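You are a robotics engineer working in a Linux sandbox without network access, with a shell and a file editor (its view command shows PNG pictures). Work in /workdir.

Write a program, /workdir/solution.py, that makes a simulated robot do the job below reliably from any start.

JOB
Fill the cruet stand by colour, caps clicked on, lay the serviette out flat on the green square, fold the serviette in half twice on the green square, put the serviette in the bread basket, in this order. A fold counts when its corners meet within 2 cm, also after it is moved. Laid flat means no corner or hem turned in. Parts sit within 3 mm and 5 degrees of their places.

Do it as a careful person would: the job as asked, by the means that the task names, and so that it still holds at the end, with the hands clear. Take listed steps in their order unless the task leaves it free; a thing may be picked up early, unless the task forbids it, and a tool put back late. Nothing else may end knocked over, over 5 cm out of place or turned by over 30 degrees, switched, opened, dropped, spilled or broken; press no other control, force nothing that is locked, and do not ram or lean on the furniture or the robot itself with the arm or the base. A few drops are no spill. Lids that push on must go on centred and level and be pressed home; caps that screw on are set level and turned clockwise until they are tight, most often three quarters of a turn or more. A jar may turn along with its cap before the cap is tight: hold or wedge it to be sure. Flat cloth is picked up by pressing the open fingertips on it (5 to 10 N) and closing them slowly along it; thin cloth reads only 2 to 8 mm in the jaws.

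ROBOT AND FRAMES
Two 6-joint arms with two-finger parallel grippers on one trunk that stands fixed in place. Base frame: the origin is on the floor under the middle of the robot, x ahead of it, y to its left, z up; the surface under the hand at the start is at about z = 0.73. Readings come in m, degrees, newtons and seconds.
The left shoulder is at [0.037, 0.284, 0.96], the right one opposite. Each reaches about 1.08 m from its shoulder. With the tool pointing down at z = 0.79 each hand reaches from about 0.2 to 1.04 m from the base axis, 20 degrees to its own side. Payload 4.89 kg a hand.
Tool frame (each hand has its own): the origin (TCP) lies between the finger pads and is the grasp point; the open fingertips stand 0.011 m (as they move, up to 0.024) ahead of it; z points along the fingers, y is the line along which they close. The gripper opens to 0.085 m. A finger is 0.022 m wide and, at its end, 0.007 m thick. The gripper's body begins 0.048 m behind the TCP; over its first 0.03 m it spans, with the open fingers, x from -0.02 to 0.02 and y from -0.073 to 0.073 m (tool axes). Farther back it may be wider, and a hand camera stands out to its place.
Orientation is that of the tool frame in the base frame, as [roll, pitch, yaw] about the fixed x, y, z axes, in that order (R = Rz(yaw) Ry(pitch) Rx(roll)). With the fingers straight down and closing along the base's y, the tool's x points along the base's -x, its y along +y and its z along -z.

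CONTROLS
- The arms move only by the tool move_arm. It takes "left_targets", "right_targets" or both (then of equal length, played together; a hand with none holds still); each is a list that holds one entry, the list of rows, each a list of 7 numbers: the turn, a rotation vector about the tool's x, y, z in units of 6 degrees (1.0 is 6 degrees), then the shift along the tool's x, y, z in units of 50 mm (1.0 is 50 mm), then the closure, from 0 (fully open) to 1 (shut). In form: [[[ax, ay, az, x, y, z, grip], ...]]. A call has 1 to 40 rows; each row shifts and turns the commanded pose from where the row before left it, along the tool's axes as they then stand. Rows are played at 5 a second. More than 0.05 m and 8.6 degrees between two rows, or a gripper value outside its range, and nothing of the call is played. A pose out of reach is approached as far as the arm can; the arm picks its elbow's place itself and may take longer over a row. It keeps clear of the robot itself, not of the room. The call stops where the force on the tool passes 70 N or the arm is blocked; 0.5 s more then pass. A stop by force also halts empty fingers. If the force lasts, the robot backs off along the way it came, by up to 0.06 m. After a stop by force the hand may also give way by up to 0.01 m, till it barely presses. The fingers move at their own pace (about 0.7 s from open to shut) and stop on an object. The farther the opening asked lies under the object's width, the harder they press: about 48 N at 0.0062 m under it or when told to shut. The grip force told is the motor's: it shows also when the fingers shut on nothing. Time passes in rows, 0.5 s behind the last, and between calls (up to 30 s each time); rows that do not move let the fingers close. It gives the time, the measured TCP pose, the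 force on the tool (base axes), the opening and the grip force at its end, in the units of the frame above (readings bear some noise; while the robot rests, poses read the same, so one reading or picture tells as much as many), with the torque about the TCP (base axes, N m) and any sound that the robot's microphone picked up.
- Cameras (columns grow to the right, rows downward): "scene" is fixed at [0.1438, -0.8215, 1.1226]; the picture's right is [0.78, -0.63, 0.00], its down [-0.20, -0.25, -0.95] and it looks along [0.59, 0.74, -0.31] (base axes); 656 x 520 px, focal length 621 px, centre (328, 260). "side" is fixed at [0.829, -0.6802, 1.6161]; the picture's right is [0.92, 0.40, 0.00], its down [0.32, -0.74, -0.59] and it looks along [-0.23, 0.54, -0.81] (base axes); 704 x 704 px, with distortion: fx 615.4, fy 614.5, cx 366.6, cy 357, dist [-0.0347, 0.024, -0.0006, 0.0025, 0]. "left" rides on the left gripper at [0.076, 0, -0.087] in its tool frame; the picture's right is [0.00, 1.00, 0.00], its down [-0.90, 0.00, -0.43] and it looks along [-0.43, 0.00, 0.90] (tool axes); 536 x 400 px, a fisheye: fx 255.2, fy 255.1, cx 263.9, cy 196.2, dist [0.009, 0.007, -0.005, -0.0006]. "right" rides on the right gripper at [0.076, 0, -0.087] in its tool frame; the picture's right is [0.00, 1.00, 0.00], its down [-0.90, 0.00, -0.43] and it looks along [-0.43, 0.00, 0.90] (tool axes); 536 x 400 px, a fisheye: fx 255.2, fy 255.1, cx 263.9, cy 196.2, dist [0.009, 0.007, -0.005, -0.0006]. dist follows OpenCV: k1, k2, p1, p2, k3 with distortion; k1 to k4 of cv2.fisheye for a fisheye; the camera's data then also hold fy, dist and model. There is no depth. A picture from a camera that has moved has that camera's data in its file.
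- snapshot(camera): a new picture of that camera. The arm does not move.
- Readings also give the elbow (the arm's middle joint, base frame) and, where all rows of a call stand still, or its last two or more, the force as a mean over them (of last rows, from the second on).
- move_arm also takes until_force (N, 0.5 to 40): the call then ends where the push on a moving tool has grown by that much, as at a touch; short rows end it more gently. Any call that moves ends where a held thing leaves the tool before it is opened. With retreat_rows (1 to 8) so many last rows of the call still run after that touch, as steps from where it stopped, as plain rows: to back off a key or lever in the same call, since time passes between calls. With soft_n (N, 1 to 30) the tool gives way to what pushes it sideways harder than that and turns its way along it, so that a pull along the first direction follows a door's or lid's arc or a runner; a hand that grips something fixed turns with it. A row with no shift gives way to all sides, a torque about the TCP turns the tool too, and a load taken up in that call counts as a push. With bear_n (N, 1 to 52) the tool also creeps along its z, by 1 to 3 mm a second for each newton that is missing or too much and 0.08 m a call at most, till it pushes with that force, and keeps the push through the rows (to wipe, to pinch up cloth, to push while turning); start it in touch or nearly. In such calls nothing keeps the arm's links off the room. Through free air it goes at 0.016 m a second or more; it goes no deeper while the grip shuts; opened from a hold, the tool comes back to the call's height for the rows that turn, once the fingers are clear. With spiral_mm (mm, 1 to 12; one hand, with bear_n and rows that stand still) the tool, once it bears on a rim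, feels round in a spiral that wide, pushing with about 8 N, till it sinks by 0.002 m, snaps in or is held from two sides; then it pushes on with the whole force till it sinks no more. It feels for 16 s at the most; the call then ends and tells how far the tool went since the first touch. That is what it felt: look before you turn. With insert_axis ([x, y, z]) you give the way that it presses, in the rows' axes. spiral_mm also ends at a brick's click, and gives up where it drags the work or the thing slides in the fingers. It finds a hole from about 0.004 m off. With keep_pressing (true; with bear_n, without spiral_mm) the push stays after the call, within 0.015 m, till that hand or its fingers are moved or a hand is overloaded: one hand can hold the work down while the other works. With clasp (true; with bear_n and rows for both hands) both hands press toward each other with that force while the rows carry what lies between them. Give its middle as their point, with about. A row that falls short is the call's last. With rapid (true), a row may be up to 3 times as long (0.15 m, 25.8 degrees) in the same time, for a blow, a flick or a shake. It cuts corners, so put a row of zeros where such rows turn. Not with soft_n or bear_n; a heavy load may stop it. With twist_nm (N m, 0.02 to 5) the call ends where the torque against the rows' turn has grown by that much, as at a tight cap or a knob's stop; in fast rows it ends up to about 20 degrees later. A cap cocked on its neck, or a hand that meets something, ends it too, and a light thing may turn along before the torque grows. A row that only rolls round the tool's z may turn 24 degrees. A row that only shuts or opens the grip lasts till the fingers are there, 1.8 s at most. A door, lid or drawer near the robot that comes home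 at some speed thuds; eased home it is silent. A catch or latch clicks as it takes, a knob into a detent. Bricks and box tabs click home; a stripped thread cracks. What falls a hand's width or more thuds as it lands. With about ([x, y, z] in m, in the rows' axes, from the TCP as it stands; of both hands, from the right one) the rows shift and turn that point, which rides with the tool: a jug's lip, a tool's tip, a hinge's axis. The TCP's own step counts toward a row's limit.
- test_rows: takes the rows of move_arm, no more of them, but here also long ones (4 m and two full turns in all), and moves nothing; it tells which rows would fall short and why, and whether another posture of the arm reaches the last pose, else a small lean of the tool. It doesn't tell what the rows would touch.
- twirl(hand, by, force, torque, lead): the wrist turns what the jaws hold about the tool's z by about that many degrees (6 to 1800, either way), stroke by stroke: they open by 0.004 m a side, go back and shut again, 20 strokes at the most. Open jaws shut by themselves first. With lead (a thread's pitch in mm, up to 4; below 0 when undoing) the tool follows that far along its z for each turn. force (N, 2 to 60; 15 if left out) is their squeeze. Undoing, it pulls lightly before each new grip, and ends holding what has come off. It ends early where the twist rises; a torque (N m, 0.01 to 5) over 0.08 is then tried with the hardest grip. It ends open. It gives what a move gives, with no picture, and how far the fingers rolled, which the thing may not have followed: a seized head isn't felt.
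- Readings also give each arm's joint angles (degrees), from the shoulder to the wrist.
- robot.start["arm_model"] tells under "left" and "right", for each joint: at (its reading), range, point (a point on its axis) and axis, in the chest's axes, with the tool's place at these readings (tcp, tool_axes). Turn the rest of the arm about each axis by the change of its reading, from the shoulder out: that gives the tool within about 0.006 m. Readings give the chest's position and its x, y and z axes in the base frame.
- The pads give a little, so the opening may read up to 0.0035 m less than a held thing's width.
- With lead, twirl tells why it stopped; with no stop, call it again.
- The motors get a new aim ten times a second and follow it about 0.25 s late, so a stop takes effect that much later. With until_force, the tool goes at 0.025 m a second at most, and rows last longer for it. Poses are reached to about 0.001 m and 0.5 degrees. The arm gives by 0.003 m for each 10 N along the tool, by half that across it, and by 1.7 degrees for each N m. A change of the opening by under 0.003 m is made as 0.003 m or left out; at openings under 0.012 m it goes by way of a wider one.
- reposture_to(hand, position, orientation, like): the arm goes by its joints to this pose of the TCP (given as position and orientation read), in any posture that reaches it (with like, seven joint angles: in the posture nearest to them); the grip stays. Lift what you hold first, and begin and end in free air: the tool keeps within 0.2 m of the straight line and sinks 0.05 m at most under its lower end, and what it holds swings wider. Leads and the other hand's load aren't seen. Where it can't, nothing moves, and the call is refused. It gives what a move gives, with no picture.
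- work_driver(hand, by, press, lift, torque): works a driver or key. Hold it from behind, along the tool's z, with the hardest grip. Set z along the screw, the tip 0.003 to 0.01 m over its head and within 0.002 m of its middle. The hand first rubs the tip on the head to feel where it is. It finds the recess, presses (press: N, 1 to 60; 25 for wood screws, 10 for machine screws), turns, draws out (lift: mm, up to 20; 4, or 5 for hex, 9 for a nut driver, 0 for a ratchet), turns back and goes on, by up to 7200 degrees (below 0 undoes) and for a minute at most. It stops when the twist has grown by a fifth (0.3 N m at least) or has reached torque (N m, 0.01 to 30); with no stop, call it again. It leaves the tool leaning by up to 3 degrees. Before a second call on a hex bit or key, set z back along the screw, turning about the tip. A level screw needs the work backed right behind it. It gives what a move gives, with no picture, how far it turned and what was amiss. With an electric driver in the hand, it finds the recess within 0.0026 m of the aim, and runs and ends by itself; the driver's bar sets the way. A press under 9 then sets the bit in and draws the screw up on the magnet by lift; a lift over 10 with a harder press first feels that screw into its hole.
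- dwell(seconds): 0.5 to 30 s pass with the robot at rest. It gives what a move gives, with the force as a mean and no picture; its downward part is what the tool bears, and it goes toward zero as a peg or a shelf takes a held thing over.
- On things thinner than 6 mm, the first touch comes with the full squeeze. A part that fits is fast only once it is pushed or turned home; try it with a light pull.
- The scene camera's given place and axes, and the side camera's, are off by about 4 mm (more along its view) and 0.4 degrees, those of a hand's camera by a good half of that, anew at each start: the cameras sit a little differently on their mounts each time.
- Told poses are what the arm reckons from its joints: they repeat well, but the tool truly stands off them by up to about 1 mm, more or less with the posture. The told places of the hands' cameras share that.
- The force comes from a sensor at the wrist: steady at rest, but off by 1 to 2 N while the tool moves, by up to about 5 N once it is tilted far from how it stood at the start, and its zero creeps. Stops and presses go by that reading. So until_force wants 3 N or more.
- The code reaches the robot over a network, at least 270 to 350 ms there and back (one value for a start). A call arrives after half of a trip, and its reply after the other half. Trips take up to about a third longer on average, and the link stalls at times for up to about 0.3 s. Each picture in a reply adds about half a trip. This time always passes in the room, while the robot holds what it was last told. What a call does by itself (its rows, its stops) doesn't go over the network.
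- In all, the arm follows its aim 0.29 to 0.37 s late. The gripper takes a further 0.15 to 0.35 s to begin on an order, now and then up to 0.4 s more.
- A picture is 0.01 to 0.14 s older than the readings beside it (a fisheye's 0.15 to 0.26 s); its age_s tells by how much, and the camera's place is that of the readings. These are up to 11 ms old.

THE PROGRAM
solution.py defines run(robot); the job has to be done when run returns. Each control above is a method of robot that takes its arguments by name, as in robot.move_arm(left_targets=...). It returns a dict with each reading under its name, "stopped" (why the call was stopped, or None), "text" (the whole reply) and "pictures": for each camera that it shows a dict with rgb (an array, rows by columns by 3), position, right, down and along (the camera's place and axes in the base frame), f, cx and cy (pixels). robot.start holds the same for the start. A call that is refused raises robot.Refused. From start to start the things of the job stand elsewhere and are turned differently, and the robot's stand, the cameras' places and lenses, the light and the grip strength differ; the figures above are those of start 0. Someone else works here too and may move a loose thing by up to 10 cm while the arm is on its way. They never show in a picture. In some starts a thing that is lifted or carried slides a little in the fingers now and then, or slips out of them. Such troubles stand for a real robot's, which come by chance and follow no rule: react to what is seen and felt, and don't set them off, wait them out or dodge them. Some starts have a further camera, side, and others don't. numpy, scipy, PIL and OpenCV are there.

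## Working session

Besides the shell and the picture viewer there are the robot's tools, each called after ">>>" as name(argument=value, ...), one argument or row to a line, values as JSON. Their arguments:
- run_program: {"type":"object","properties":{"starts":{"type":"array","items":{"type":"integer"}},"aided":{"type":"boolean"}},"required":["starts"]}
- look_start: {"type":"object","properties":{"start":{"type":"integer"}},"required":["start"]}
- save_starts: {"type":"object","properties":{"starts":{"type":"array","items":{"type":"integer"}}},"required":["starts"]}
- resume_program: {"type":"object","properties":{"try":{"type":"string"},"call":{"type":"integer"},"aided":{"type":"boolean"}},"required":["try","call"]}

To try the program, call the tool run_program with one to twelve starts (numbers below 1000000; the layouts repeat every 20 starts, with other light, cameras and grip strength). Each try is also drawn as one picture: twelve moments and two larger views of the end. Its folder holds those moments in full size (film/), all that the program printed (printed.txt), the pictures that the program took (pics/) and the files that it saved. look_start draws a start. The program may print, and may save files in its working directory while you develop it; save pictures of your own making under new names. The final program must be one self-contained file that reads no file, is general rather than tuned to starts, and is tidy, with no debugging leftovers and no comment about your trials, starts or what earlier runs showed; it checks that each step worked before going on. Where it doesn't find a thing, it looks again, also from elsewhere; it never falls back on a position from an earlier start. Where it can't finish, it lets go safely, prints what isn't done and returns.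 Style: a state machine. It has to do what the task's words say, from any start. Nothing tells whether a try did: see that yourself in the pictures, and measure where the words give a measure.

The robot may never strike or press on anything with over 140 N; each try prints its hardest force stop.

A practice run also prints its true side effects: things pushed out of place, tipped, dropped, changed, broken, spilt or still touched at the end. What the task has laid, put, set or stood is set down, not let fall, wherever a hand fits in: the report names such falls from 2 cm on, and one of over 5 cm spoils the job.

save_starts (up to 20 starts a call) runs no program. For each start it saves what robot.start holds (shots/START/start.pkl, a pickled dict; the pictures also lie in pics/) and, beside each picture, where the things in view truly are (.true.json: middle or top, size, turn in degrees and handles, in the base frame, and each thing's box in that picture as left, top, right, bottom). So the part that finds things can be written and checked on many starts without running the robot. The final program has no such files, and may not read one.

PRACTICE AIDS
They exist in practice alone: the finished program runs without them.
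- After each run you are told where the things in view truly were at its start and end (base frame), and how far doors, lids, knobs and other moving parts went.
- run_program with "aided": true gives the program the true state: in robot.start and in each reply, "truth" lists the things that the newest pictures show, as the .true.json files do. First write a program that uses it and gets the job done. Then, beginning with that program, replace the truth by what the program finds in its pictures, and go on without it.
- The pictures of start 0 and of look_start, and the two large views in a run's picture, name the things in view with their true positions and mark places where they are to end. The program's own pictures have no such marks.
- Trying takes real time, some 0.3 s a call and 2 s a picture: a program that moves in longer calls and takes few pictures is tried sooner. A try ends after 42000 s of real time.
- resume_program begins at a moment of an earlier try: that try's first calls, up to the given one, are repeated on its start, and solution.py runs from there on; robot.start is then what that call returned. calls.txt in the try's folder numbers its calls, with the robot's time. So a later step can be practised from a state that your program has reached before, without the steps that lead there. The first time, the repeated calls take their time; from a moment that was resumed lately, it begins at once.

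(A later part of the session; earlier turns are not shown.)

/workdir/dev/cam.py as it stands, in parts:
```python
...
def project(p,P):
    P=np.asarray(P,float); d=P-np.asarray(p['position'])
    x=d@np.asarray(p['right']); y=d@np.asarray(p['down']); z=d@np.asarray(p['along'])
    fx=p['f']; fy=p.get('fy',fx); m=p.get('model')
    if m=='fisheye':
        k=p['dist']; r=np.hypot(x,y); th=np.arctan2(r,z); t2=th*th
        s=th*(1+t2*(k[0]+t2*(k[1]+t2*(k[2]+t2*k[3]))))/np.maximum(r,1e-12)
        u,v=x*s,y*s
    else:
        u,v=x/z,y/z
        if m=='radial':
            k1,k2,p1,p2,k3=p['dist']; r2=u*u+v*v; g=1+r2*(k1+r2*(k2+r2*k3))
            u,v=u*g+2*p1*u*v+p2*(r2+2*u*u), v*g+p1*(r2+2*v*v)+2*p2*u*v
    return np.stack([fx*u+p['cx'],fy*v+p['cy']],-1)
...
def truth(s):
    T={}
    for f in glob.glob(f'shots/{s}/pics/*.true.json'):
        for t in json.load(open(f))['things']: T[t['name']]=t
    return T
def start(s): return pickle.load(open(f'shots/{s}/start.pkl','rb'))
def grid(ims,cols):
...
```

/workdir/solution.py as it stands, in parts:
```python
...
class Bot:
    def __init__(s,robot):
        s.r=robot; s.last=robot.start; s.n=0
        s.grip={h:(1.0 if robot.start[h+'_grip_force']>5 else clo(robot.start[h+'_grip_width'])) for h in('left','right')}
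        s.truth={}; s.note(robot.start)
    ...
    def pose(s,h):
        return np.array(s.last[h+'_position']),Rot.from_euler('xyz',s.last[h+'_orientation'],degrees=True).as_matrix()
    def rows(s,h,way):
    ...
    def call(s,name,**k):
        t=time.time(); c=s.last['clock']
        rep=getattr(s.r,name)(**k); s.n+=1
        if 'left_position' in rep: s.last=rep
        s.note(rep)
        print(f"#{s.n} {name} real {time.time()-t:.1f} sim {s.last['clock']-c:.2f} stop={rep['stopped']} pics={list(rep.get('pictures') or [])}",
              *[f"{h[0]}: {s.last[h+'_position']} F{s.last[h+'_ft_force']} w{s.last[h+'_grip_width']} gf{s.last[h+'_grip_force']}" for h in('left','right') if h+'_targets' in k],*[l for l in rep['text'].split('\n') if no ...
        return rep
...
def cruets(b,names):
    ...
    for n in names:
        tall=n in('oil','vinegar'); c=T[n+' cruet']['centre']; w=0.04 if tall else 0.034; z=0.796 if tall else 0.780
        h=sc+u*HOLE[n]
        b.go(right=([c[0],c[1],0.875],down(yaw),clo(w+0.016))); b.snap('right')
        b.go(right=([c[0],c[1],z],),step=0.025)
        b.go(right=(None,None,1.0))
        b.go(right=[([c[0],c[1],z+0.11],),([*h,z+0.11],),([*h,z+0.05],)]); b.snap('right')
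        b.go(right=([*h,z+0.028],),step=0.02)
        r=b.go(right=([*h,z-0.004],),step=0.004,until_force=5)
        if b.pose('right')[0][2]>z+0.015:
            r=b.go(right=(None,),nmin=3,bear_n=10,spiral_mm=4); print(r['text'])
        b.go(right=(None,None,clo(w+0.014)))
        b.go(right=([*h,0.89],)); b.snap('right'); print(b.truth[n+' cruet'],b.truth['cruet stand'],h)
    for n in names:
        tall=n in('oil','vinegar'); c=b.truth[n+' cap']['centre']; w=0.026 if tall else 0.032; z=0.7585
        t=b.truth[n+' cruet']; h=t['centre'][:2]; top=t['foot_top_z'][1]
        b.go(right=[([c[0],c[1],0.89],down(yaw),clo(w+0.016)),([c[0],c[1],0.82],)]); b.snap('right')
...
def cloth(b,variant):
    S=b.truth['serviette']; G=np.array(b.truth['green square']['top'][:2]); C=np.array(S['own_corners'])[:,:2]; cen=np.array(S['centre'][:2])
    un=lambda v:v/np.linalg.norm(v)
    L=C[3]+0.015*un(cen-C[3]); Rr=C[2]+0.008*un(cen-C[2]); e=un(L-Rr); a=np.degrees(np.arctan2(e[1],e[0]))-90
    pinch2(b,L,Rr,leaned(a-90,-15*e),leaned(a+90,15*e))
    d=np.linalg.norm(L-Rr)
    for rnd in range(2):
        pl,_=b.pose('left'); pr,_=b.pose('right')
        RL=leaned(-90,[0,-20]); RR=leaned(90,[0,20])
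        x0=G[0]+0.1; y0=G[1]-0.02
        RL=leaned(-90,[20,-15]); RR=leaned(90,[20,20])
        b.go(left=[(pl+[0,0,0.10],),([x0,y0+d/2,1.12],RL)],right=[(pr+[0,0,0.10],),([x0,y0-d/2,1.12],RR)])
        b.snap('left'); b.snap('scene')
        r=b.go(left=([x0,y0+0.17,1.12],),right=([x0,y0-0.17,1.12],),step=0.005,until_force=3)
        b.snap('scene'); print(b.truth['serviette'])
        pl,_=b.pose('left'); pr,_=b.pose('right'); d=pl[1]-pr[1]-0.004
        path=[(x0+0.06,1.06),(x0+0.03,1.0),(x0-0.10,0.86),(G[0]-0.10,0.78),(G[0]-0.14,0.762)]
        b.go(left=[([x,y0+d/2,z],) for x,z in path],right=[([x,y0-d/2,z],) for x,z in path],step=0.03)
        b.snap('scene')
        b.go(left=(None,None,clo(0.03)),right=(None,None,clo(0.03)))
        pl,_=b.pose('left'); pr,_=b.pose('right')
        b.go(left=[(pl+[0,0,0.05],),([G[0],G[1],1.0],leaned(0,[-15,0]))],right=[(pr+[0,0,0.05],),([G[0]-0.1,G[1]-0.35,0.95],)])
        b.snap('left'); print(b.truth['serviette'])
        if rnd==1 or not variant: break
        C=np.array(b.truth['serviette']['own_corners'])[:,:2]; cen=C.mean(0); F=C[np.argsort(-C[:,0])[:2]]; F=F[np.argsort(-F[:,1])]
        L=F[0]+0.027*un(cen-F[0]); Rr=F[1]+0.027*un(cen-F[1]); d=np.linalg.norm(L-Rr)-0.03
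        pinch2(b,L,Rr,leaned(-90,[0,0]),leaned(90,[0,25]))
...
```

View /tmp/a.png

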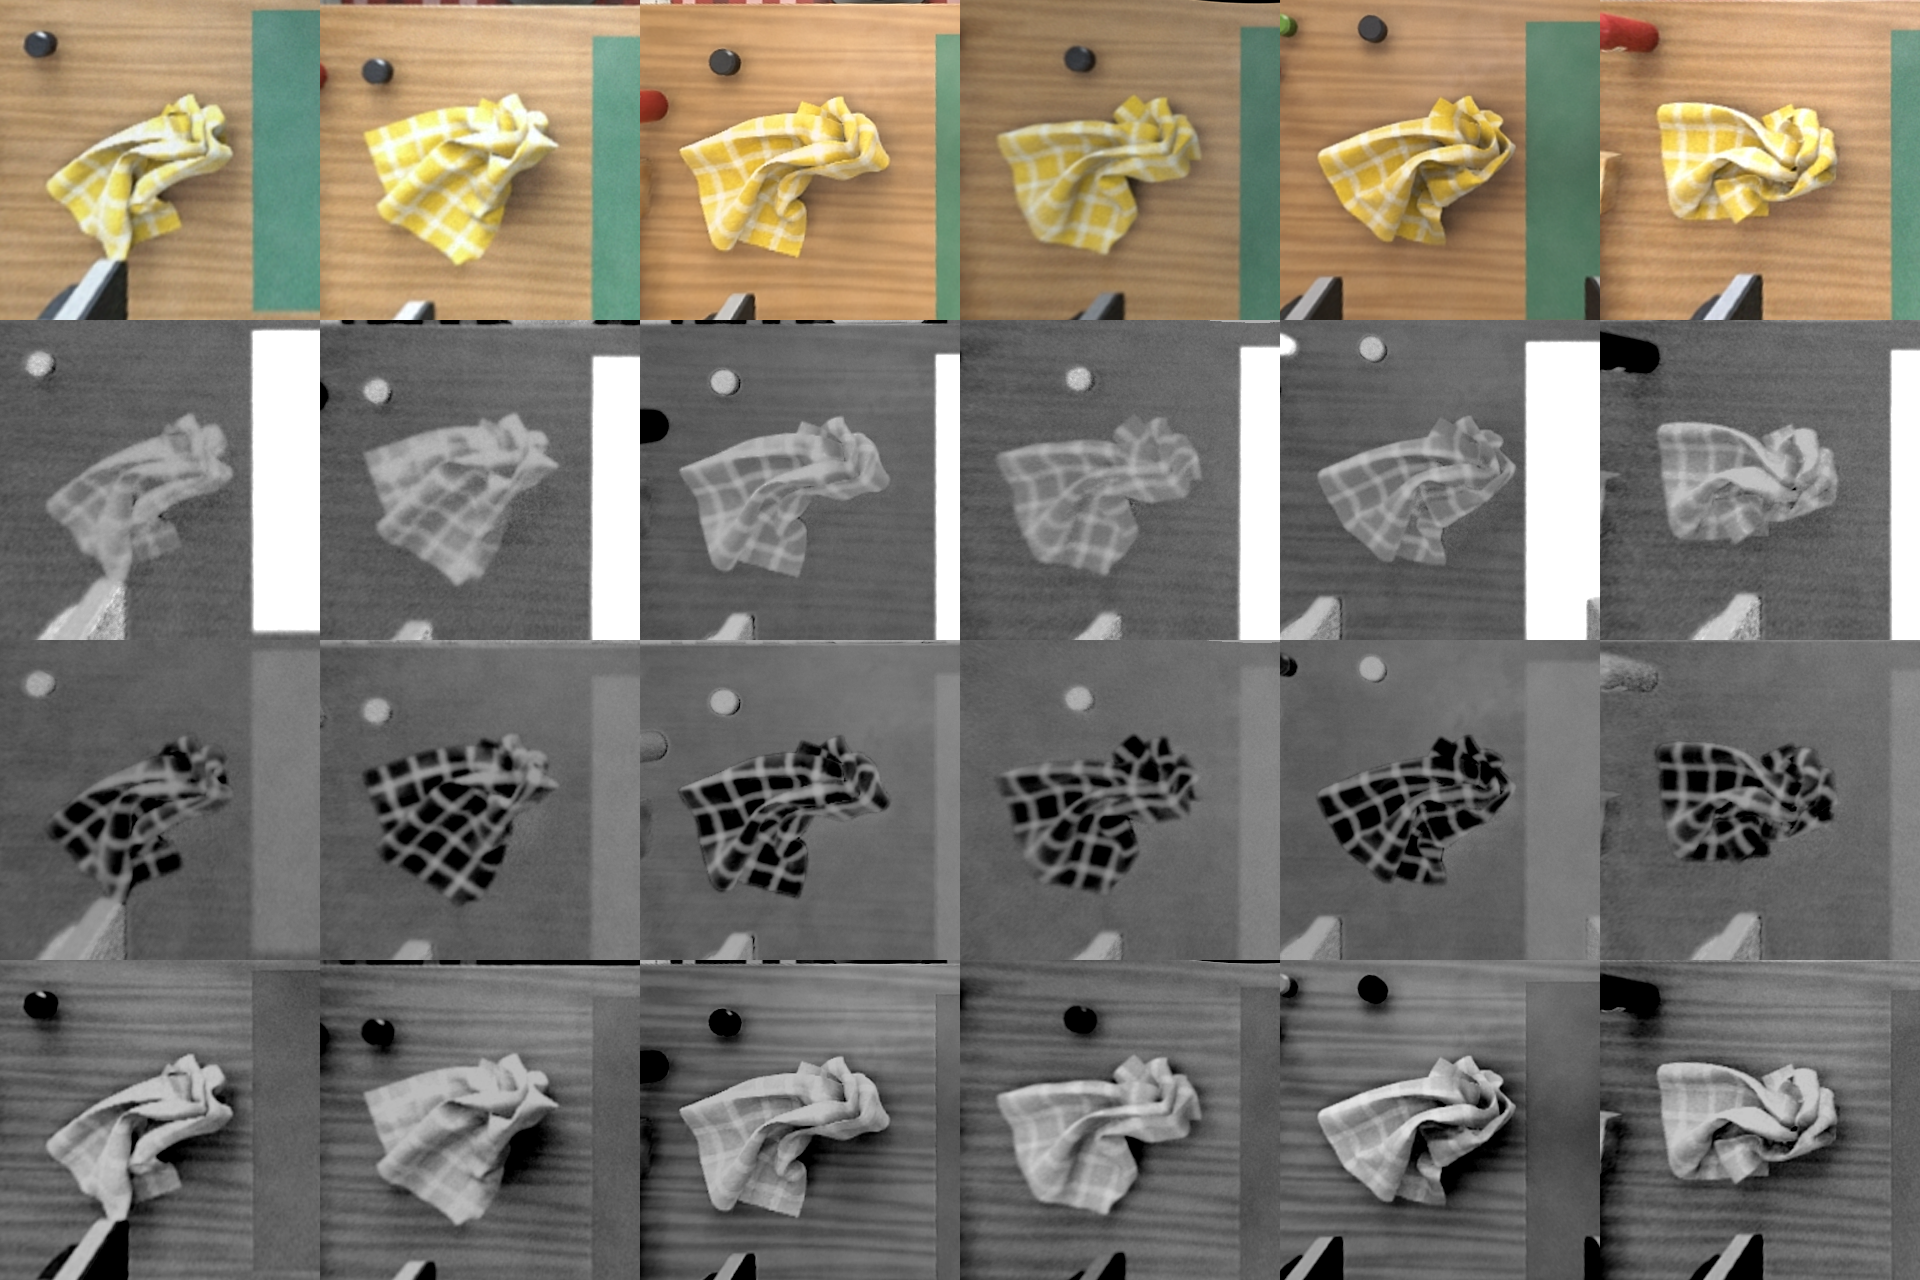

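```bash
cd /workdir; cat > dev/p0_head.py <<'E'
import itertools
from dataclasses import dataclass, replace

import cv2
import numpy as np
from scipy import ndimage
from scipy.optimize import least_squares
from scipy.spatial.transform import Rotation

TABLE = 0.73
HANDS = ("left", "right")
UP = np.array([0.0, 0.0, 1.0])


def unit(v):
    v = np.asarray(v, float)
    return v / max(np.linalg.norm(v), 1e-9)


def heading(degrees):
    return np.array([np.cos(np.radians(degrees)), np.sin(np.radians(degrees))])


def bearing(v):
    return float(np.degrees(np.arctan2(v[1], v[0])))


def wrap(degrees, period=360.0):
    return (degrees + period / 2) % period - period / 2


def across(v):
    """The vector turned a quarter turn anticlockwise."""
    return np.array([-v[1], v[0]])


def at(xy, z):
    return np.array([xy[0], xy[1], z], float)


def gap(a, b):
    return float(np.linalg.norm(np.asarray(a)[:2] - np.asarray(b)[:2]))


E
cat > dev/p1_motion.py <<'E'
# ---------------------------------------------------------------- arms

FULL_OPEN = 0.085
SHUT_TIP = 0.024            # the shut fingertips stand this far ahead of the TCP
ARM_REACH = 0.805           # shoulder to first wrist joint, elbow a little bent
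GIVE = 0.00045              # m that the aim lies beyond the tool for each N of push


@dataclass(frozen=True)
class Pose:
    """A hand's pose: fingers down, turned by yaw, then pointing lean degrees towards x and y."""
    p: np.ndarray
    yaw: float = 0.0
    lean: tuple = (0.0, 0.0)
    opening: float = FULL_OPEN

    @property
    def axes(self):
        tilt = Rotation.from_rotvec([self.lean[1], -self.lean[0], 0], degrees=True)
        return (tilt * Rotation.from_euler("yz", [180, self.yaw], degrees=True)).as_matrix()

    @property
    def tip(self):
        """The lowest point of the shut fingertips, under their middle."""
        axes = self.axes
        return self.p + SHUT_TIP * axes[:, 2] - (0.011 * abs(axes[2, 0]) + 0.007 * abs(axes[2, 1])) * UP

    def tip_at(self, point):
        return replace(self, p=self.p + point - self.tip)

    def shifted(self, by):
        return replace(self, p=self.p + by)

    def raised(self, by):
        return self.shifted(by * UP)

    def to(self, xy, z):
        return replace(self, p=at(xy, z))

    def opened(self, opening):
        return replace(self, opening=opening)

    def blend(self, other, s):
        mix = lambda a, b: np.asarray(a) * (1 - s) + np.asarray(b) * s
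        return Pose(mix(self.p, other.p), float(mix(self.yaw, other.yaw)),
                    tuple(mix(self.lean, other.lean)), float(mix(self.opening, other.opening)))


class Arms:
    """Keeps the commanded poses and turns waypoints into rows."""

    def __init__(self, robot):
        self.robot = robot
        self.reply = robot.start
        chest = np.array(robot.start["chest position"])
        self.base = {h: chest + robot.start["arm_model"][h]["point"][0] for h in HANDS}
        self.aim = {}
        for h in HANDS:
            holding = robot.start[h + "_grip_force"] > 5
            self.aim[h] = Pose(np.zeros(3), opening=0.0 if holding else min(self.width(h), FULL_OPEN))
            self.aim[h] = self.measured(h)

    def width(self, hand):
        return self.reply[hand + "_grip_width"]

    def force(self, hand):
        return np.array(self.reply[hand + "_ft_force"])

    def measured(self, hand):
        axes = Rotation.from_euler("xyz", self.reply[hand + "_orientation"], degrees=True).as_matrix()
        lean = unit(axes[:2, 2]) * np.degrees(np.arccos(np.clip(-axes[2, 2], -1, 1)))
        upright = Rotation.from_rotvec([-lean[1], lean[0], 0], degrees=True).as_matrix() @ axes
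        aim = self.aim[hand]
        yaw = aim.yaw + wrap(bearing(-upright[:2, 0]) - aim.yaw)
        return Pose(np.array(self.reply[hand + "_position"]), yaw, tuple(lean), aim.opening)

    def wrist(self, hand, pose):
        """The arm's bearing, its first wrist joint and that joint's distance from the shoulder."""
        z = pose.axes[:, 2]
        centre = pose.p - 0.242 * z - self.base[hand]
        side = 1 if hand == "left" else -1
        turn = bearing(centre) + side * np.degrees(np.arcsin(min(0.134 / np.hypot(*centre[:2]), 1)))
        out = at(heading(turn), 0)
        radial = out @ centre * out + centre[2] * UP - 0.1 * unit(-z[2] * out + z @ out * UP)
        return turn, self.base[hand] + radial, float(np.linalg.norm(radial))

    def reaches(self, hand, pose):
        turn, _, stretch = self.wrist(hand, pose)
        return 0.2 < stretch < ARM_REACH and abs(pose.yaw - turn) < 160

    def within_reach(self, hand, pose, way=None):
        """The pose with the least added lean (along way, else away from the base) that the arm reaches."""
        way = unit((pose.p - self.base[hand])[:2] if way is None else way)
        for extra in range(0, 46, 2):
            leaning = replace(pose, lean=tuple(np.array(pose.lean) + extra * way)).tip_at(pose.tip)
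            if self.wrist(hand, leaning)[2] < ARM_REACH:
                break
        return leaning

    def move(self, step=0.045, rows=1, **options):
        """Moves one hand or both through a pose or a list of poses; returns why it stopped, or None."""
        legs = {h: options.pop(h) for h in HANDS if h in options}
        legs = {h: list(v) if isinstance(v, (list, tuple)) else [v] for h, v in legs.items()}
        paths = {h: [self.aim[h]] for h in legs}
        for i in range(max(map(len, legs.values()))):
            ends = {h: (paths[h][-1], v[min(i, len(v) - 1)]) for h, v in legs.items()}
            count = max(max(rows, np.linalg.norm(b.p - a.p) / step,
                            np.hypot(b.yaw - a.yaw, gap(b.lean, a.lean)) / 8.0) for a, b in ends.values())
            count = int(np.ceil(count - 1e-6))
            for h, (a, b) in ends.items():
                paths[h] += [a.blend(b, (k + 1) / count) for k in range(count)]
        for first in range(0, len(next(iter(paths.values()))) - 1, 40):
            pieces = {h: path[first:first + 41] for h, path in paths.items()}
            targets = {h + "_targets": [[self.row(a, b) for a, b in zip(path, path[1:])]]
                       for h, path in pieces.items()}
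            self.reply = self.robot.move_arm(**targets, **options)
            for h, path in pieces.items():
                self.settle(h, path, options)
            if self.reply["stopped"]:
                break
        return self.reply["stopped"]

    @staticmethod
    def row(a, b):
        turn = Rotation.from_matrix(a.axes.T @ b.axes).as_rotvec(degrees=True) / 6
        shift = a.axes.T @ (b.p - a.p) / 0.05
        return [*map(float, turn), *map(float, shift), float(np.clip(1 - b.opening / FULL_OPEN, 0, 1))]

    def settle(self, hand, path, options):
        """Works out where the commanded pose lies after a call."""
        self.aim[hand] = path[-1]
        now = self.measured(hand)
        if self.reply["stopped"]:
            nearest = min(reversed(path), key=lambda pose: np.linalg.norm(pose.p - now.p))
            self.aim[hand] = replace(nearest, p=now.p) if "until_force" in options else now.opened(nearest.opening)
        elif "bear_n" in options:
            z = path[-1].axes[:, 2]
            sunk = (now.p - path[-1].p) @ z - GIVE * (self.force(hand) @ z)
            self.aim[hand] = path[-1].shifted(sunk * z)
        elif np.linalg.norm(now.p - path[-1].p) > 0.0015 and np.linalg.norm(self.force(hand)) < 4:
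            self.aim[hand] = replace(path[-1], p=now.p)

    def heard(self):
        return str(self.reply.get("heard") or "")

    def picture(self, camera):
        return self.robot.snapshot(camera=camera)["pictures"][camera]


E
cat > dev/spy.py <<'E'
import time
class Spy:
    """Development wrapper: logs every call and keeps the newest truth."""
    def __init__(s,robot):
        s.r=robot; s.start=robot.start; s.Refused=robot.Refused; s.n=0; s.truth={}; s.note(robot.start); s.t0=time.time(); s.clock=robot.start['clock']
    def note(s,rep):
        for t in rep.get('truth') or []: s.truth[t['name']]=t
    def __getattr__(s,name):
        def f(**k):
            rep=getattr(s.r,name)(**k); s.n+=1; s.note(rep); c=rep.get('clock',s.clock)
            opts={a:b for a,b in k.items() if not a.endswith('_targets')}
            st=(rep['stopped'] or '').replace('the force on the tool changed by as much as was asked; the commanded pose now lies on the row\'s line, as far along as the tool got','touch')
            print(f"#{s.n} t{time.time()-s.t0:.0f} c{c:.1f} {name if name!='move_arm' else 'mv'} {opts or ''} {st}",
              *[f"{h[0].upper()}{rep[h+'_position']} F{rep[h+'_ft_force']} w{rep[h+'_grip_width']}" for h in('left','right') if h+'_targets' in k and h+'_position' in rep],
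              *[l for l in rep['text'].split('\n') if not l.startswith(('clock','left_','right_','left joints','right joints','chest','stopped','taken'))],flush=True)
            s.clock=c
            return rep
        return f
E
cat > dev/e3.py <<'E'
def project(p,P):
    d=np.asarray(P,float)-p['position']; x=d@p['right']; y=d@p['down']; z=d@p['along']
    k=p['dist']; r=np.hypot(x,y); th=np.arctan2(r,z); t2=th*th
    s=th*(1+t2*(k[0]+t2*(k[1]+t2*(k[2]+t2*k[3]))))/np.maximum(r,1e-12)
    return np.stack([p['f']*x*s+p['cx'],p['fy']*y*s+p['cy']],-1)
RES=0.0015
class Cloth:
    def __init__(s,p,c):
        n=400; s.o=np.array(c[:2])-(n-1)/2*RES
        X,Y=np.meshgrid(s.o[0]+np.arange(n)*RES,s.o[1]+np.arange(n)*RES,indexing='ij')
        uv=project(p,np.stack([X,Y,np.full_like(X,0.734)],-1)).astype(np.float32)
        im=cv2.remap(p['rgb'],uv[...,0],uv[...,1],cv2.INTER_CUBIC).astype(np.float32); s.im=im
        ok=(uv[...,1]>1)&(uv[...,1]<224)&(im.max(-1)>15)
        l=np.log(cv2.GaussianBlur(im,(0,0),0.8)+4); a=l[...,1]-l[...,0]; b=l[...,2]-l[...,1]
        wood=ok&(a<-0.14)&(a>-0.36)&(b>-0.5)&(b<-0.15)
        a=a-np.median(a[wood]); b=b-np.median(b[wood]); v=l[...,1]-np.median(l[...,1][wood])
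        m=ok&(a-0.2*b>0.085)&(a<0.34)&((b<-0.12)|(v>0.05))
        m=cv2.morphologyEx(m.astype(np.uint8),cv2.MORPH_CLOSE,np.ones((3,3)))
        m=cv2.morphologyEx(m,cv2.MORPH_OPEN,np.ones((4,4)))
        lab,k=ndimage.label(m); sc=ndimage.sum((b<-0.3)&(a<0.25),lab,range(1,k+1))
        s.m=ndimage.binary_fill_holes(lab==1+np.argmax(sc)); s.pts=np.argwhere(s.m)*RES+s.o
        s.dist=ndimage.distance_transform_edt(s.m)*RES; s.c=s.pts.mean(0); s.area=len(s.pts)*RES**2
    def val(s,A,P):
        ij=(np.asarray(P)-s.o)/RES
        return ndimage.map_coordinates(A.astype(np.float32),[ij[...,0],ij[...,1]],order=1)
    def spot(s,target,d,w,cover=0.9):
        cand=s.pts[np.linalg.norm(s.pts-target,axis=1)<0.08]; n=across(d); okk=np.ones(len(cand),bool)
        for sg in(-1,1):
            f=np.array([sg*(w/2+u)*d+v*n for u in(0.001,0.004,0.008) for v in np.linspace(-0.011,0.011,7)])
            okk&=s.val(s.m,cand[:,None]+f).mean(1)>=cover
        cand=cand[okk]
        return cand[np.argmin(np.linalg.norm(cand-target,axis=1))]
class X:
    def __init__(s,robot):
        s.r=Spy(robot); s.a=Arms(s.r); s.G=np.array(s.r.truth['green square']['top'][:2]); s.k=0
    def corners(s): return np.array(s.r.truth['serviette']['own_corners'])[:,:2]
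    def look(s,c,tag,h=0.44,hand='left'):
        a=s.a; P=Pose(np.zeros(3),0,(-7,0)); cam=P.axes@np.array([0.076,0,-0.087]); P=P.shifted(at(c,TABLE+h)-cam)
        o='right' if hand=='left' else 'left'; ao=a.aim[o]
        park=Pose(np.array([0.55,min(c[1]-0.36,-0.1),1.0]),45) if o=='right' else Pose(np.array([0.55,0.4,1.0]),-45)
        a.move(**{hand:[a.aim[hand].raised(0.05),P],o:[ao.raised(0.05),park]})
        p=a.picture(hand); cl=Cloth(p,c); t=s.r.truth['serviette']
        print('LOOK',tag,'area %.4f'%cl.area,t['lies_open'],t['top_z'],t['own_corners'])
        im=np.clip(cl.im,0,255).astype(np.uint8)[:,:,::-1].copy(); s.k+=1
        for i,q in enumerate(s.corners()):
            j=((q-cl.o)/RES)[::-1].round().astype(int); cv2.circle(im,tuple(map(int,j)),3,(255,0,0),1)
        cv2.putText(im,tag,(5,390),0,0.6,(0,0,255),2)
        cv2.imwrite(f'look_{s.k:02d}_{tag}.png',im)
        return cl
    def pinch(s,poses,w):
        a=s.a; P={h:p.opened(w) for h,p in poses.items()}
        a.move(**{h:[p.raised(0.10),p.raised(0.03),p.raised(0.005)] for h,p in P.items()})
        a.move(**{h:[a.aim[h]]*3+[a.aim[h].opened(w*(1-k/4)) for k in range(1,5)] for h in P},bear_n=7)
        a.move(**{h:a.aim[h].raised(0.03) for h in P},step=0.02)
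        print('PINCH',{h:a.width(h) for h in P}); return all(a.width(h)>0.0005 for h in P)
    def release(s,hands,w=0.03):
        a=s.a; a.move(**{h:a.aim[h].opened(w) for h in hands},rows=2)
    def pose(s,h,xy,z,yaw,lean=(0,0),way=None,o=0.0):
        return s.a.within_reach(h,Pose(np.zeros(3),yaw,tuple(lean),o).tip_at(at(xy,TABLE+z)),way)
    def lay(s,st,mid0,mid1,e,d,L,lean=15):
        """st: hand->yaw; hang at mid0, end at mid1; e from right to left; L hanging length"""
        a=s.a; T=gap(mid0,mid1); u=unit(mid1-mid0); way={}
        prof=[(0,L+0.02),(0.02,L-0.005),(0.35*T,0.72*L),(0.7*T,0.27*L),(T-0.02,0.025),(T,0.004)]
        for h,yaw in st.items():
            sg=(1 if h=='left' else -1) if len(st)==2 else 0
            way[h]=[s.pose(h,mid0+u*t+sg*e*d/2,z,yaw,-sg*lean*e,way=(e+0.4*unit(np.array([1.0,0]))) if sg<0 and abs(e[1])>0.7 else None) for t,z in prof]
        return way
    def two(s,cl,cL,cR,mode,w,final):
        a=s.a; e=unit(cL-cR); inward=across(e)*np.sign(across(e)@(cl.c-cL)); typ='F' if inward@across(e)>0 else 'N'
        ang=bearing(e)-90; P={}; rel={}
        for h,c,sg in(('left',cL,1),('right',cR,-1)):
            rel[h]={'perp':-90*sg,'par':0,'diag':-45*sg*(1 if typ=='N' else -1)}[mode]
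            yaw=ang+rel[h]; d=heading(yaw+90); q=cl.spot(c,d,w); xdir=heading(yaw)
            lean=-sg*15*e if (gap(cL,cR)<0.2 and mode=='perp') else np.zeros(2)
            P[h]=s.pose(h,q,0,yaw,lean,way=xdir*np.sign(xdir@(q-a.base[h][:2])))
            print(h,'corner',c,'spot',q.round(3),'yaw',round(yaw),'lean',np.round(P[h].lean))
        d=gap(P['left'].tip,P['right'].tip)
        if not s.pinch(P,w):
            a.move(**{h:a.aim[h].raised(-0.024) for h in P}); s.release(HANDS); return None
        G=s.G; ey=np.array([0,1.0]); y=G[1]-(0.02 if final else 0.08)
        m0,m1=(np.array([G[0]+0.20,y]),np.array([G[0]-0.15,y])) if typ=='N' else (np.array([max(G[0]-0.24,0.40),y]),np.array([G[0]+0.12,y]))
        if typ=='N': m0[0]=min(m0[0],0.85)
        hang=lambda dd,z:{h:s.pose(h,m0+sg*ey*dd/2,z,rel[h],-sg*15*ey,way=ey+[0.4,0] if sg<0 else None) for h,sg in(('left',1),('right',-1))}
        H=hang(d-0.01,0.36)
        a.move(**{h:[a.aim[h].raised(0.2),H[h]] for h in HANDS})
        far={h:a.aim[h].shifted(at(sg*ey,0)*(0.43-d)/2) for h,sg in(('left',1),('right',-1))}
        a.move(**far,step=0.005,until_force=3.5)
        d=gap(a.measured('left').tip,a.measured('right').tip)-0.006
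        a.picture('scene'); t=s.r.truth['serviette']; L=TABLE+0.36-min(c[2] for c in t['own_corners'])
        print('STRETCH',typ,round(d,3),'L',round(L,3),t['own_corners'])
        a.move(**s.lay(rel,m0,m1,ey,d,0.285 if final else max(L,0.2)),step=0.035)
        s.release(HANDS); return (m0+m1)/2*0+m1+unit(m0-m1)*0.13
    def run(s,V):
        a=s.a; G=s.G; print('VARIANT',V)
        cl=s.look(np.array(s.r.truth['serviette']['centre'][:2]),'heap',0.36)
        u=unit(G-cl.c); tipp=cl.pts[np.argmax(cl.pts@u)]; q=cl.spot(tipp,across(u),0.03)
        P=s.pose('left',q,0.002,bearing(u)-180 if False else bearing(u)); P=s.pose('left',q,0.002,wrap(bearing(u),180))
        s.pinch({'left':P},0.03); end=np.array([G[0]+0.02,G[1]+0.03]); A=a.aim['left']
        if V['drag']=='low': a.move(left=[A.tip_at(at(q+0.04*u,TABLE+0.07)),A.tip_at(at(end-0.04*u,TABLE+0.07)),A.tip_at(at(end,TABLE+0.008))],step=0.04)
        else: a.move(left=[A.tip_at(at(q,TABLE+0.34)),A.tip_at(at(q+0.5*(end+0.06*u-q),TABLE+0.18)),A.tip_at(at(end+0.06*u,TABLE+0.008))],step=0.04)
        s.release(['left']); c=end-0.12*u
        for rnd in range(4):
            cl=s.look(c,f'r{rnd}'); C=s.corners(); hull=cv2.convexHull(cl.pts.astype(np.float32))[:,0]
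            tuck=np.array([np.linalg.norm(hull-q,axis=1).min() for q in C])
            sides=[gap(C[i],C[(i+1)%4]) for i in range(4)]
            print('tuck',tuck.round(3),'sides',np.round(sides,3))
            if min(sides)>0.27 and s.r.truth['serviette']['lies_open']>0.93 and gap(C[0],C[2])>0.39 and gap(C[1],C[3])>0.39: break
            if rnd==3: return
            def cost(i):
                j=(i+1)%4; e=unit(C[i]-C[j]); far=max(gap(a.base['right'],C[i] if C[i][1]<C[j][1] else C[j])-0.92,0)
                return tuck[i]+tuck[j]+0.5*max(0.15-sides[i],0)-0.05*sides[i]+0.01*abs(e[0])+0.3*far+0.01*(C[i][0]+C[j][0])
            i=min(range(4),key=cost); cL,cR=[hull[np.argmin(np.linalg.norm(hull-q,axis=1))].astype(float) for q in(C[i],C[(i+1)%4])]
            if (cL-cR)@np.array([0.5,1])<0: cL,cR=cR,cL
            fin=sides[i]>0.25
            c2=s.two(cl,cL,cR,V['mode'] if gap(cL,cR)>0.2 else 'perp',V['w'] if fin else 0.03,fin)
            c=cl.c if c2 is None else c2
        # first fold
        C=s.corners(); M=np.array([(C[i]+C[(i+1)%4])/2 for i in range(4)]); mL=M[np.argmax(M[:,1])]; mR=M[np.argmin(M[:,1])]; e=unit(mL-mR); ang=bearing(e)-90
        P={'left':s.pose('left',mL-0.018*e,0,ang-90,way=e),'right':s.pose('right',mR+0.018*e,0,ang+90,way=e)}
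        d=gap(P['left'].tip,P['right'].tip); s.pinch(P,V['w']); ey=np.array([0,1.0]); y=G[1]-0.02
        W=s.lay({'left':-90,'right':90},np.array([G[0]+0.09,y]),np.array([G[0]-0.14,y]),ey,d,0.14,lean=0)
        a.move(**{h:[a.aim[h].raised(0.13)]+W[h] for h in HANDS},step=0.03); s.release(HANDS)
        cl=s.look(np.array([G[0]-0.06,y]),'half',0.34)
        (cx,cy),(sx,sy),th=cv2.minAreaRect(cl.pts.astype(np.float32)); c=np.array([cx,cy]); e=heading(wrap(th,90)); print('half',c,sx,sy,th); wid=min(sx,sy); ex=np.array([1.0,0])
        m0,m1=np.array([G[0]-0.06,G[1]+0.07]),np.array([G[0]-0.06,G[1]-0.15])
        if V['f2']=='two':
            d=wid-0.036
            P={'left':s.pose('left',c+e*d/2,0,bearing(e),-18*e),'right':s.pose('right',c-e*d/2,0,bearing(e),18*e,way=e)}
            s.pinch(P,V['w']); W=s.lay({'left':0,'right':0},m0,m1,ex,d,0.14,lean=18); hs=HANDS
        else:
            s.pinch({'left':s.pose('left',c,0,bearing(e))},V['w']); W=s.lay({'left':0},m0,m1,ex,0,0.14); hs=['left']
        a.move(**{h:[a.aim[h].raised(0.13)]+W[h] for h in hs},step=0.03); s.release(hs)
        cl=s.look(m1+[0,0.075],'quarter',0.30)
        (cx,cy),(sx,sy),th=cv2.minAreaRect(cl.pts.astype(np.float32)); c=np.array([cx,cy]); e=heading(wrap(th,90)); n=across(e); print('quarter',c,sx,sy,th)
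        B=np.array(s.r.truth['basket']['top'][:2]); w=0.032
        a.move(left=Pose(np.array([0.5,0.62,1.05]),-45))
        if V['carry']=='edge': q=cl.spot(c+0.075*n,n,w); yaw=bearing(e)
        elif V['carry']=='corner': q=cl.spot(s.corners().mean(0),n,w); yaw=bearing(e)
        elif V['carry']=='edge2': q=cl.spot(c+0.075*e,e,w); yaw=bearing(e)+90
        else: q=c; yaw=bearing(e)
        xdir=heading(yaw); P=s.pose('right',q,0.002,yaw,way=xdir); s.pinch({'right':P},w)
        off=q-c; u=unit(off) if gap(q,c)>0.01 else n; L=0.075+np.linalg.norm(off)+(0.03 if V['carry']=='corner' else 0)
        fin=B+off*0.9; ini=B-u*0.07 if gap(q,c)>0.01 else B
        pp=lambda xy,z:s.pose('right',xy,z,yaw,way=xdir)
        a.move(right=[a.aim['right'].raised(0.25),pp(ini,0.28)],step=0.04); a.picture('scene'); print(s.r.truth['serviette'])
        a.move(right=[pp(ini,L+0.005),pp((ini+fin)/2,L*0.6),pp(fin,0.014)],step=0.025); s.release(['right'],0.034)
        s.look(B,'basket',0.30,'right')
def run(robot):
    key=[round(v,3) for v in robot.start['left_position'][:2]]
    V=VARIANTS[tuple(key)]; X(robot).run(dict(zip(('drag','mode','w','f2','carry'),V)))
E
python3 - <<'E'
import pickle
V={0:('low','perp',0.024,'two','edge'),1:('high','perp',0.024,'one','corner'),2:('low','par',0.024,'two','centre'),3:('high','par',0.024,'two','edge2'),
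4:('low','diag',0.024,'one','edge'),5:('high','diag',0.024,'two','corner'),6:('low','perp',0.018,'one','centre'),7:('high','perp',0.018,'two','edge'),
8:('low','perp',0.032,'two','corner'),9:('high','perp',0.032,'one','edge2'),10:('low','par',0.018,'two','edge'),11:('high','par',0.032,'two','centre')}
D={tuple(round(v,3) for v in pickle.load(open(f'shots/{s}/start.pkl','rb'))['left_position'][:2]):v for s,v in V.items()}
open('dev/variants.py','w').write('VARIANTS='+repr(D)+'\n')
E
cat dev/p0_head.py dev/p1_motion.py dev/spy.py dev/variants.py dev/e3.py > solution.py
cat > dev/fake.py <<'E'
"""Kinematic stand-in for catching coding errors before a real try."""
import sys; sys.path.insert(0,'/workdir/dev'); sys.path.insert(0,'/workdir')
from cam import *
from scipy.spatial.transform import Rotation as Rot
class Fake:
    class Refused(Exception): pass
    def __init__(s,k):
        s.start=start(k); s.start['truth']=list(truth(k).values()); s.rep=dict(s.start); s.k=k
        s.T={h:(np.array(s.start[h+'_position']),Rot.from_euler('xyz',s.start[h+'_orientation'],degrees=True).as_matrix()) for h in('left','right')}
    def move_arm(s,**k):
        s.rep=dict(s.rep,stopped=None,text='')
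        for h in('left','right'):
            if h+'_targets' in k:
                rows=k[h+'_targets'][0]; assert 1<=len(rows)<=40; p,R=s.T[h]
                for r in rows:
                    assert np.linalg.norm(r[:3])*6<=8.6 and np.linalg.norm(r[3:6])<=1.0 and 0<=r[6]<=1,r
                    p=p+R@np.array(r[3:6])*0.05; R=R@Rot.from_rotvec(np.array(r[:3])*6,degrees=True).as_matrix()
                s.T[h]=(p,R); s.rep[h+'_position']=p.round(4).tolist(); s.rep[h+'_orientation']=Rot.from_matrix(R).as_euler('xyz',degrees=True).tolist(); s.rep[h+'_grip_width']=max(0.085*(1-r[6]),0.0016)
        return s.rep
    def snapshot(s,camera): return dict(s.rep,pictures={camera:s.start['pictures'][camera]},text='')
E
mkdir -p /tmp/w; cd /tmp/w; python3 - <<'E'
import sys; sys.path.insert(0,'/workdir/dev'); sys.path.insert(0,'/workdir')
import os; os.chdir('/workdir')
from fake import *; f=Fake(0); os.chdir('/tmp/w')
import solution as S
x=S.X(f); orig=x.look; n=[0]
def look(c,tag,h=0.44,hand='left'):
    cl=orig(np.array([0.697,0.045]),tag,h,'left'); n[0]+=1
    if n[0]==3: x.r.note=lambda r:None; x.r.truth['serviette']=dict(x.r.truth['serviette'],lies_open=1,own_corners=[[.55,.2,.73],[.55,.5,.73],[.85,.5,.73],[.85,.2,.73]])
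    return cl
x.look=look
x.run(dict(drag='high',mode='perp',w=0.024,f2='two',carry='edge'))
E
```

```text
VARIANT {'drag': 'high', 'mode': 'perp', 'w': 0.024, 'f2': 'two', 'carry': 'edge'}
#1 t0 c0.0 mv   L[0.7618, 0.045, 0.9944] F[0.0, 0.0, 0.0] w0.085 R[0.55, -0.315, 1.0] F[0.0, 0.0, 0.0] w0.085 
#2 t0 c0.0 snapshot {'camera': 'left'}  
LOOK heap area 0.0217 0.28 0.787 [[0.68, 0.114, 0.731], [0.627, 0.055, 0.731], [0.745, -0.075, 0.731], [0.783, 0.071, 0.731]]
#3 t0 c0.0 mv   L[0.6722, 0.1147, 0.761] F[0.0, 0.0, 0.0] w0.03 
#4 t0 c0.0 mv {'bear_n': 7}  L[0.6722, 0.1147, 0.761] F[0.0, 0.0, 0.0] w0.0016 
#5 t0 c0.0 mv   L[0.6722, 0.1147, 0.791] F[0.0, 0.0, 0.0] w0.0016 
PINCH {'left': 0.0016}
#6 t0 c0.0 mv   L[0.7183, 0.44, 0.762] F[0.0, 0.0, 0.0] w0.0016 
#7 t0 c0.0 mv   L[0.7183, 0.44, 0.762] F[0.0, 0.0, 0.0] w0.03 
#8 t0 c0.0 mv   L[0.7618, 0.045, 1.0744] F[0.0, 0.0, 0.0] w0.085 R[0.55, -0.315, 1.0] F[0.0, 0.0, 0.0] w0.085 
#9 t0 c0.0 snapshot {'camera': 'left'}  
LOOK r0 area 0.0217 0.28 0.787 [[0.68, 0.114, 0.731], [0.627, 0.055, 0.731], [0.745, -0.075, 0.731], [0.783, 0.071, 0.731]]
tuck [0.023 0.003 0.014 0.001] sides [0.079 0.176 0.151 0.112]
left corner [0.78175002 0.07125   ] spot [0.74  0.041] yaw -103 lean [ -3. -15.]
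right corner [ 0.74425 -0.08925] spot [ 0.729 -0.067] yaw 77 lean [ 3. 15.]
#10 t0 c0.0 mv   L[0.7412, 0.0473, 0.761] F[0.0, 0.0, 0.0] w0.03 R[0.7278, -0.0728, 0.761] F[0.0, 0.0, 0.0] w0.03 
#11 t0 c0.0 mv {'bear_n': 7}  L[0.7412, 0.0473, 0.761] F[0.0, 0.0, 0.0] w0.0016 R[0.7278, -0.0728, 0.761] F[0.0, 0.0, 0.0] w0.0016 
#12 t0 c0.0 mv   L[0.7412, 0.0473, 0.791] F[0.0, 0.0, 0.0] w0.0016 R[0.7278, -0.0728, 0.791] F[0.0, 0.0, 0.0] w0.0016 
PINCH {'left': 0.0016, 'right': 0.0016}
#13 t0 c0.0 mv   L[0.46, 0.3255, 1.1161] F[0.0, 0.0, 0.0] w0.0016 R[0.46, 0.2145, 1.1161] F[0.0, 0.0, 0.0] w0.0016 
#14 t0 c0.0 mv {'until_force': 3.5}  L[0.46, 0.4862, 1.1161] F[0.0, 0.0, 0.0] w0.0016 R[0.46, 0.0538, 1.1161] F[0.0, 0.0, 0.0] w0.0016 
#15 t0 c0.0 snapshot {'camera': 'scene'}  
STRETCH F 0.414 L 0.359 [[0.68, 0.114, 0.731], [0.627, 0.055, 0.731], [0.745, -0.075, 0.731], [0.783, 0.071, 0.731]]
#16 t0 c0.0 mv   L[0.82, 0.4832, 0.7601] F[0.0, 0.0, 0.0] w0.0016 R[0.82, 0.0568, 0.7601] F[0.0, 0.0, 0.0] w0.0016 
#17 t0 c0.0 mv   L[0.82, 0.4832, 0.7601] F[0.0, 0.0, 0.0] w0.03 R[0.82, 0.0568, 0.7601] F[0.0, 0.0, 0.0] w0.03 
#18 t0 c0.0 mv   L[0.7618, 0.045, 1.0744] F[0.0, 0.0, 0.0] w0.085 R[0.55, -0.315, 1.0] F[0.0, 0.0, 0.0] w0.085 
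#19 t0 c0.0 snapshot {'camera': 'left'}  
LOOK r1 area 0.0217 0.28 0.787 [[0.68, 0.114, 0.731], [0.627, 0.055, 0.731], [0.745, -0.075, 0.731], [0.783, 0.071, 0.731]]
tuck [0.115 0.385 0.397 0.146] sides [0.3 0.3 0.3 0.3]
#20 t0 c0.0 mv   L[0.7, 0.482, 0.759] F[0.0, 0.0, 0.0] w0.024 R[0.7, 0.218, 0.759] F[0.0, 0.0, 0.0] w0.024 
#21 t0 c0.0 mv {'bear_n': 7}  L[0.7, 0.482, 0.759] F[0.0, 0.0, 0.0] w0.0016 R[0.7, 0.218, 0.759] F[0.0, 0.0, 0.0] w0.0016 
#22 t0 c0.0 mv   L[0.7, 0.482, 0.789] F[0.0, 0.0, 0.0] w0.0016 R[0.7, 0.218, 0.789] F[0.0, 0.0, 0.0] w0.0016 
PINCH {'left': 0.0016, 'right': 0.0016}
#23 t0 c0.0 mv   L[0.56, 0.462, 0.758] F[0.0, 0.0, 0.0] w0.0016 R[0.56, 0.198, 0.758] F[0.0, 0.0, 0.0] w0.0016 
#24 t0 c0.0 mv   L[0.56, 0.462, 0.758] F[0.0, 0.0, 0.0] w0.03 R[0.56, 0.198, 0.758] F[0.0, 0.0, 0.0] w0.03 
#25 t0 c0.0 mv   L[0.7618, 0.045, 0.9744] F[0.0, 0.0, 0.0] w0.085 R[0.55, -0.315, 1.0] F[0.0, 0.0, 0.0] w0.085 
#26 t0 c0.0 snapshot {'camera': 'left'}  
LOOK half area 0.0217 1 0.787 [[0.55, 0.2, 0.73], [0.55, 0.5, 0.73], [0.85, 0.5, 0.73], [0.85, 0.2, 0.73]]
half [0.72246963 0.03352109] 0.14142130315303802 0.23964156210422516 28.686153411865234
#27 t0 c0.0 mv   L[0.7752, 0.0624, 0.7612] F[0.0, 0.0, 0.0] w0.024 R[0.6697, 0.0047, 0.7612] F[0.0, 0.0, 0.0] w0.024 
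#28 t0 c0.0 mv {'bear_n': 7}  L[0.7752, 0.0624, 0.7612] F[0.0, 0.0, 0.0] w0.0016 R[0.6697, 0.0047, 0.7612] F[0.0, 0.0, 0.0] w0.0016 
#29 t0 c0.0 mv   L[0.7752, 0.0624, 0.7912] F[0.0, 0.0, 0.0] w0.0016 R[0.6697, 0.0047, 0.7912] F[0.0, 0.0, 0.0] w0.0016 
PINCH {'left': 0.0016, 'right': 0.0016}
#30 t0 c0.0 mv   L[0.7001, 0.2, 0.7603] F[0.0, 0.0, 0.0] w0.0016 R[0.5799, 0.2, 0.7603] F[0.0, 0.0, 0.0] w0.0016 
#31 t0 c0.0 mv   L[0.7001, 0.2, 0.7603] F[0.0, 0.0, 0.0] w0.03 R[0.5799, 0.2, 0.7603] F[0.0, 0.0, 0.0] w0.03 
#32 t0 c0.0 mv   L[0.7618, 0.045, 0.9344] F[0.0, 0.0, 0.0] w0.085 R[0.55, -0.315, 1.0] F[0.0, 0.0, 0.0] w0.085 
#33 t0 c0.0 snapshot {'camera': 'left'}  
LOOK quarter area 0.0217 1 0.787 [[0.55, 0.2, 0.73], [0.55, 0.5, 0.73], [0.85, 0.5, 0.73], [0.85, 0.2, 0.73]]
quarter [0.72246963 0.03352109] 0.14142130315303802 0.23964156210422516 28.686153411865234
#34 t0 c0.0 mv   L[0.5, 0.62, 1.05] F[0.0, 0.0, 0.0] w0.085 
#35 t0 c0.0 mv   R[0.6872, 0.0982, 0.761] F[0.0, 0.0, 0.0] w0.032 
#36 t0 c0.0 mv {'bear_n': 7}  R[0.6872, 0.0982, 0.761] F[0.0, 0.0, 0.0] w0.0016 
#37 t0 c0.0 mv   R[0.6872, 0.0982, 0.791] F[0.0, 0.0, 0.0] w0.0016 
PINCH {'right': 0.0016}
#38 t0 c0.0 mv   R[0.8864, -0.3815, 1.034] F[0.0, 0.0, 0.0] w0.0016 
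#39 t0 c0.0 snapshot {'camera': 'scene'}  
{'name': 'serviette', 'centre': [0.697, 0.045, 0.748], 'corners': [[0.803, 0.01, 0.746], [0.682, 0.138, 0.755], [0.615, 0.086, 0.734], [0.724, -0.096, 0.732]], 'top_z': 0.787, 'own_corners': [[0.55, 0.2, 0.73], [0.55, 0.5, 0.73], [0.85, 0.5, 0.73], [0.85, 0.2, 0.73]], 'lies_open': 1, 'box': [125, 142, 232, 241]}
#40 t0 c0.0 mv   R[0.8213, -0.2618, 0.768] F[0.0, 0.0, 0.0] w0.0016 
#41 t0 c0.0 mv   R[0.8213, -0.2618, 0.768] F[0.0, 0.0, 0.0] w0.034 
#42 t0 c0.0 mv   L[0.7618, 0.045, 0.9344] F[0.0, 0.0, 0.0] w0.085 R[0.55, -0.315, 1.0] F[0.0, 0.0, 0.0] w0.085 
#43 t0 c0.0 snapshot {'camera': 'left'}  
LOOK basket area 0.0217 1 0.787 [[0.55, 0.2, 0.73], [0.55, 0.5, 0.73], [0.85, 0.5, 0.73], [0.85, 0.2, 0.73]]
```

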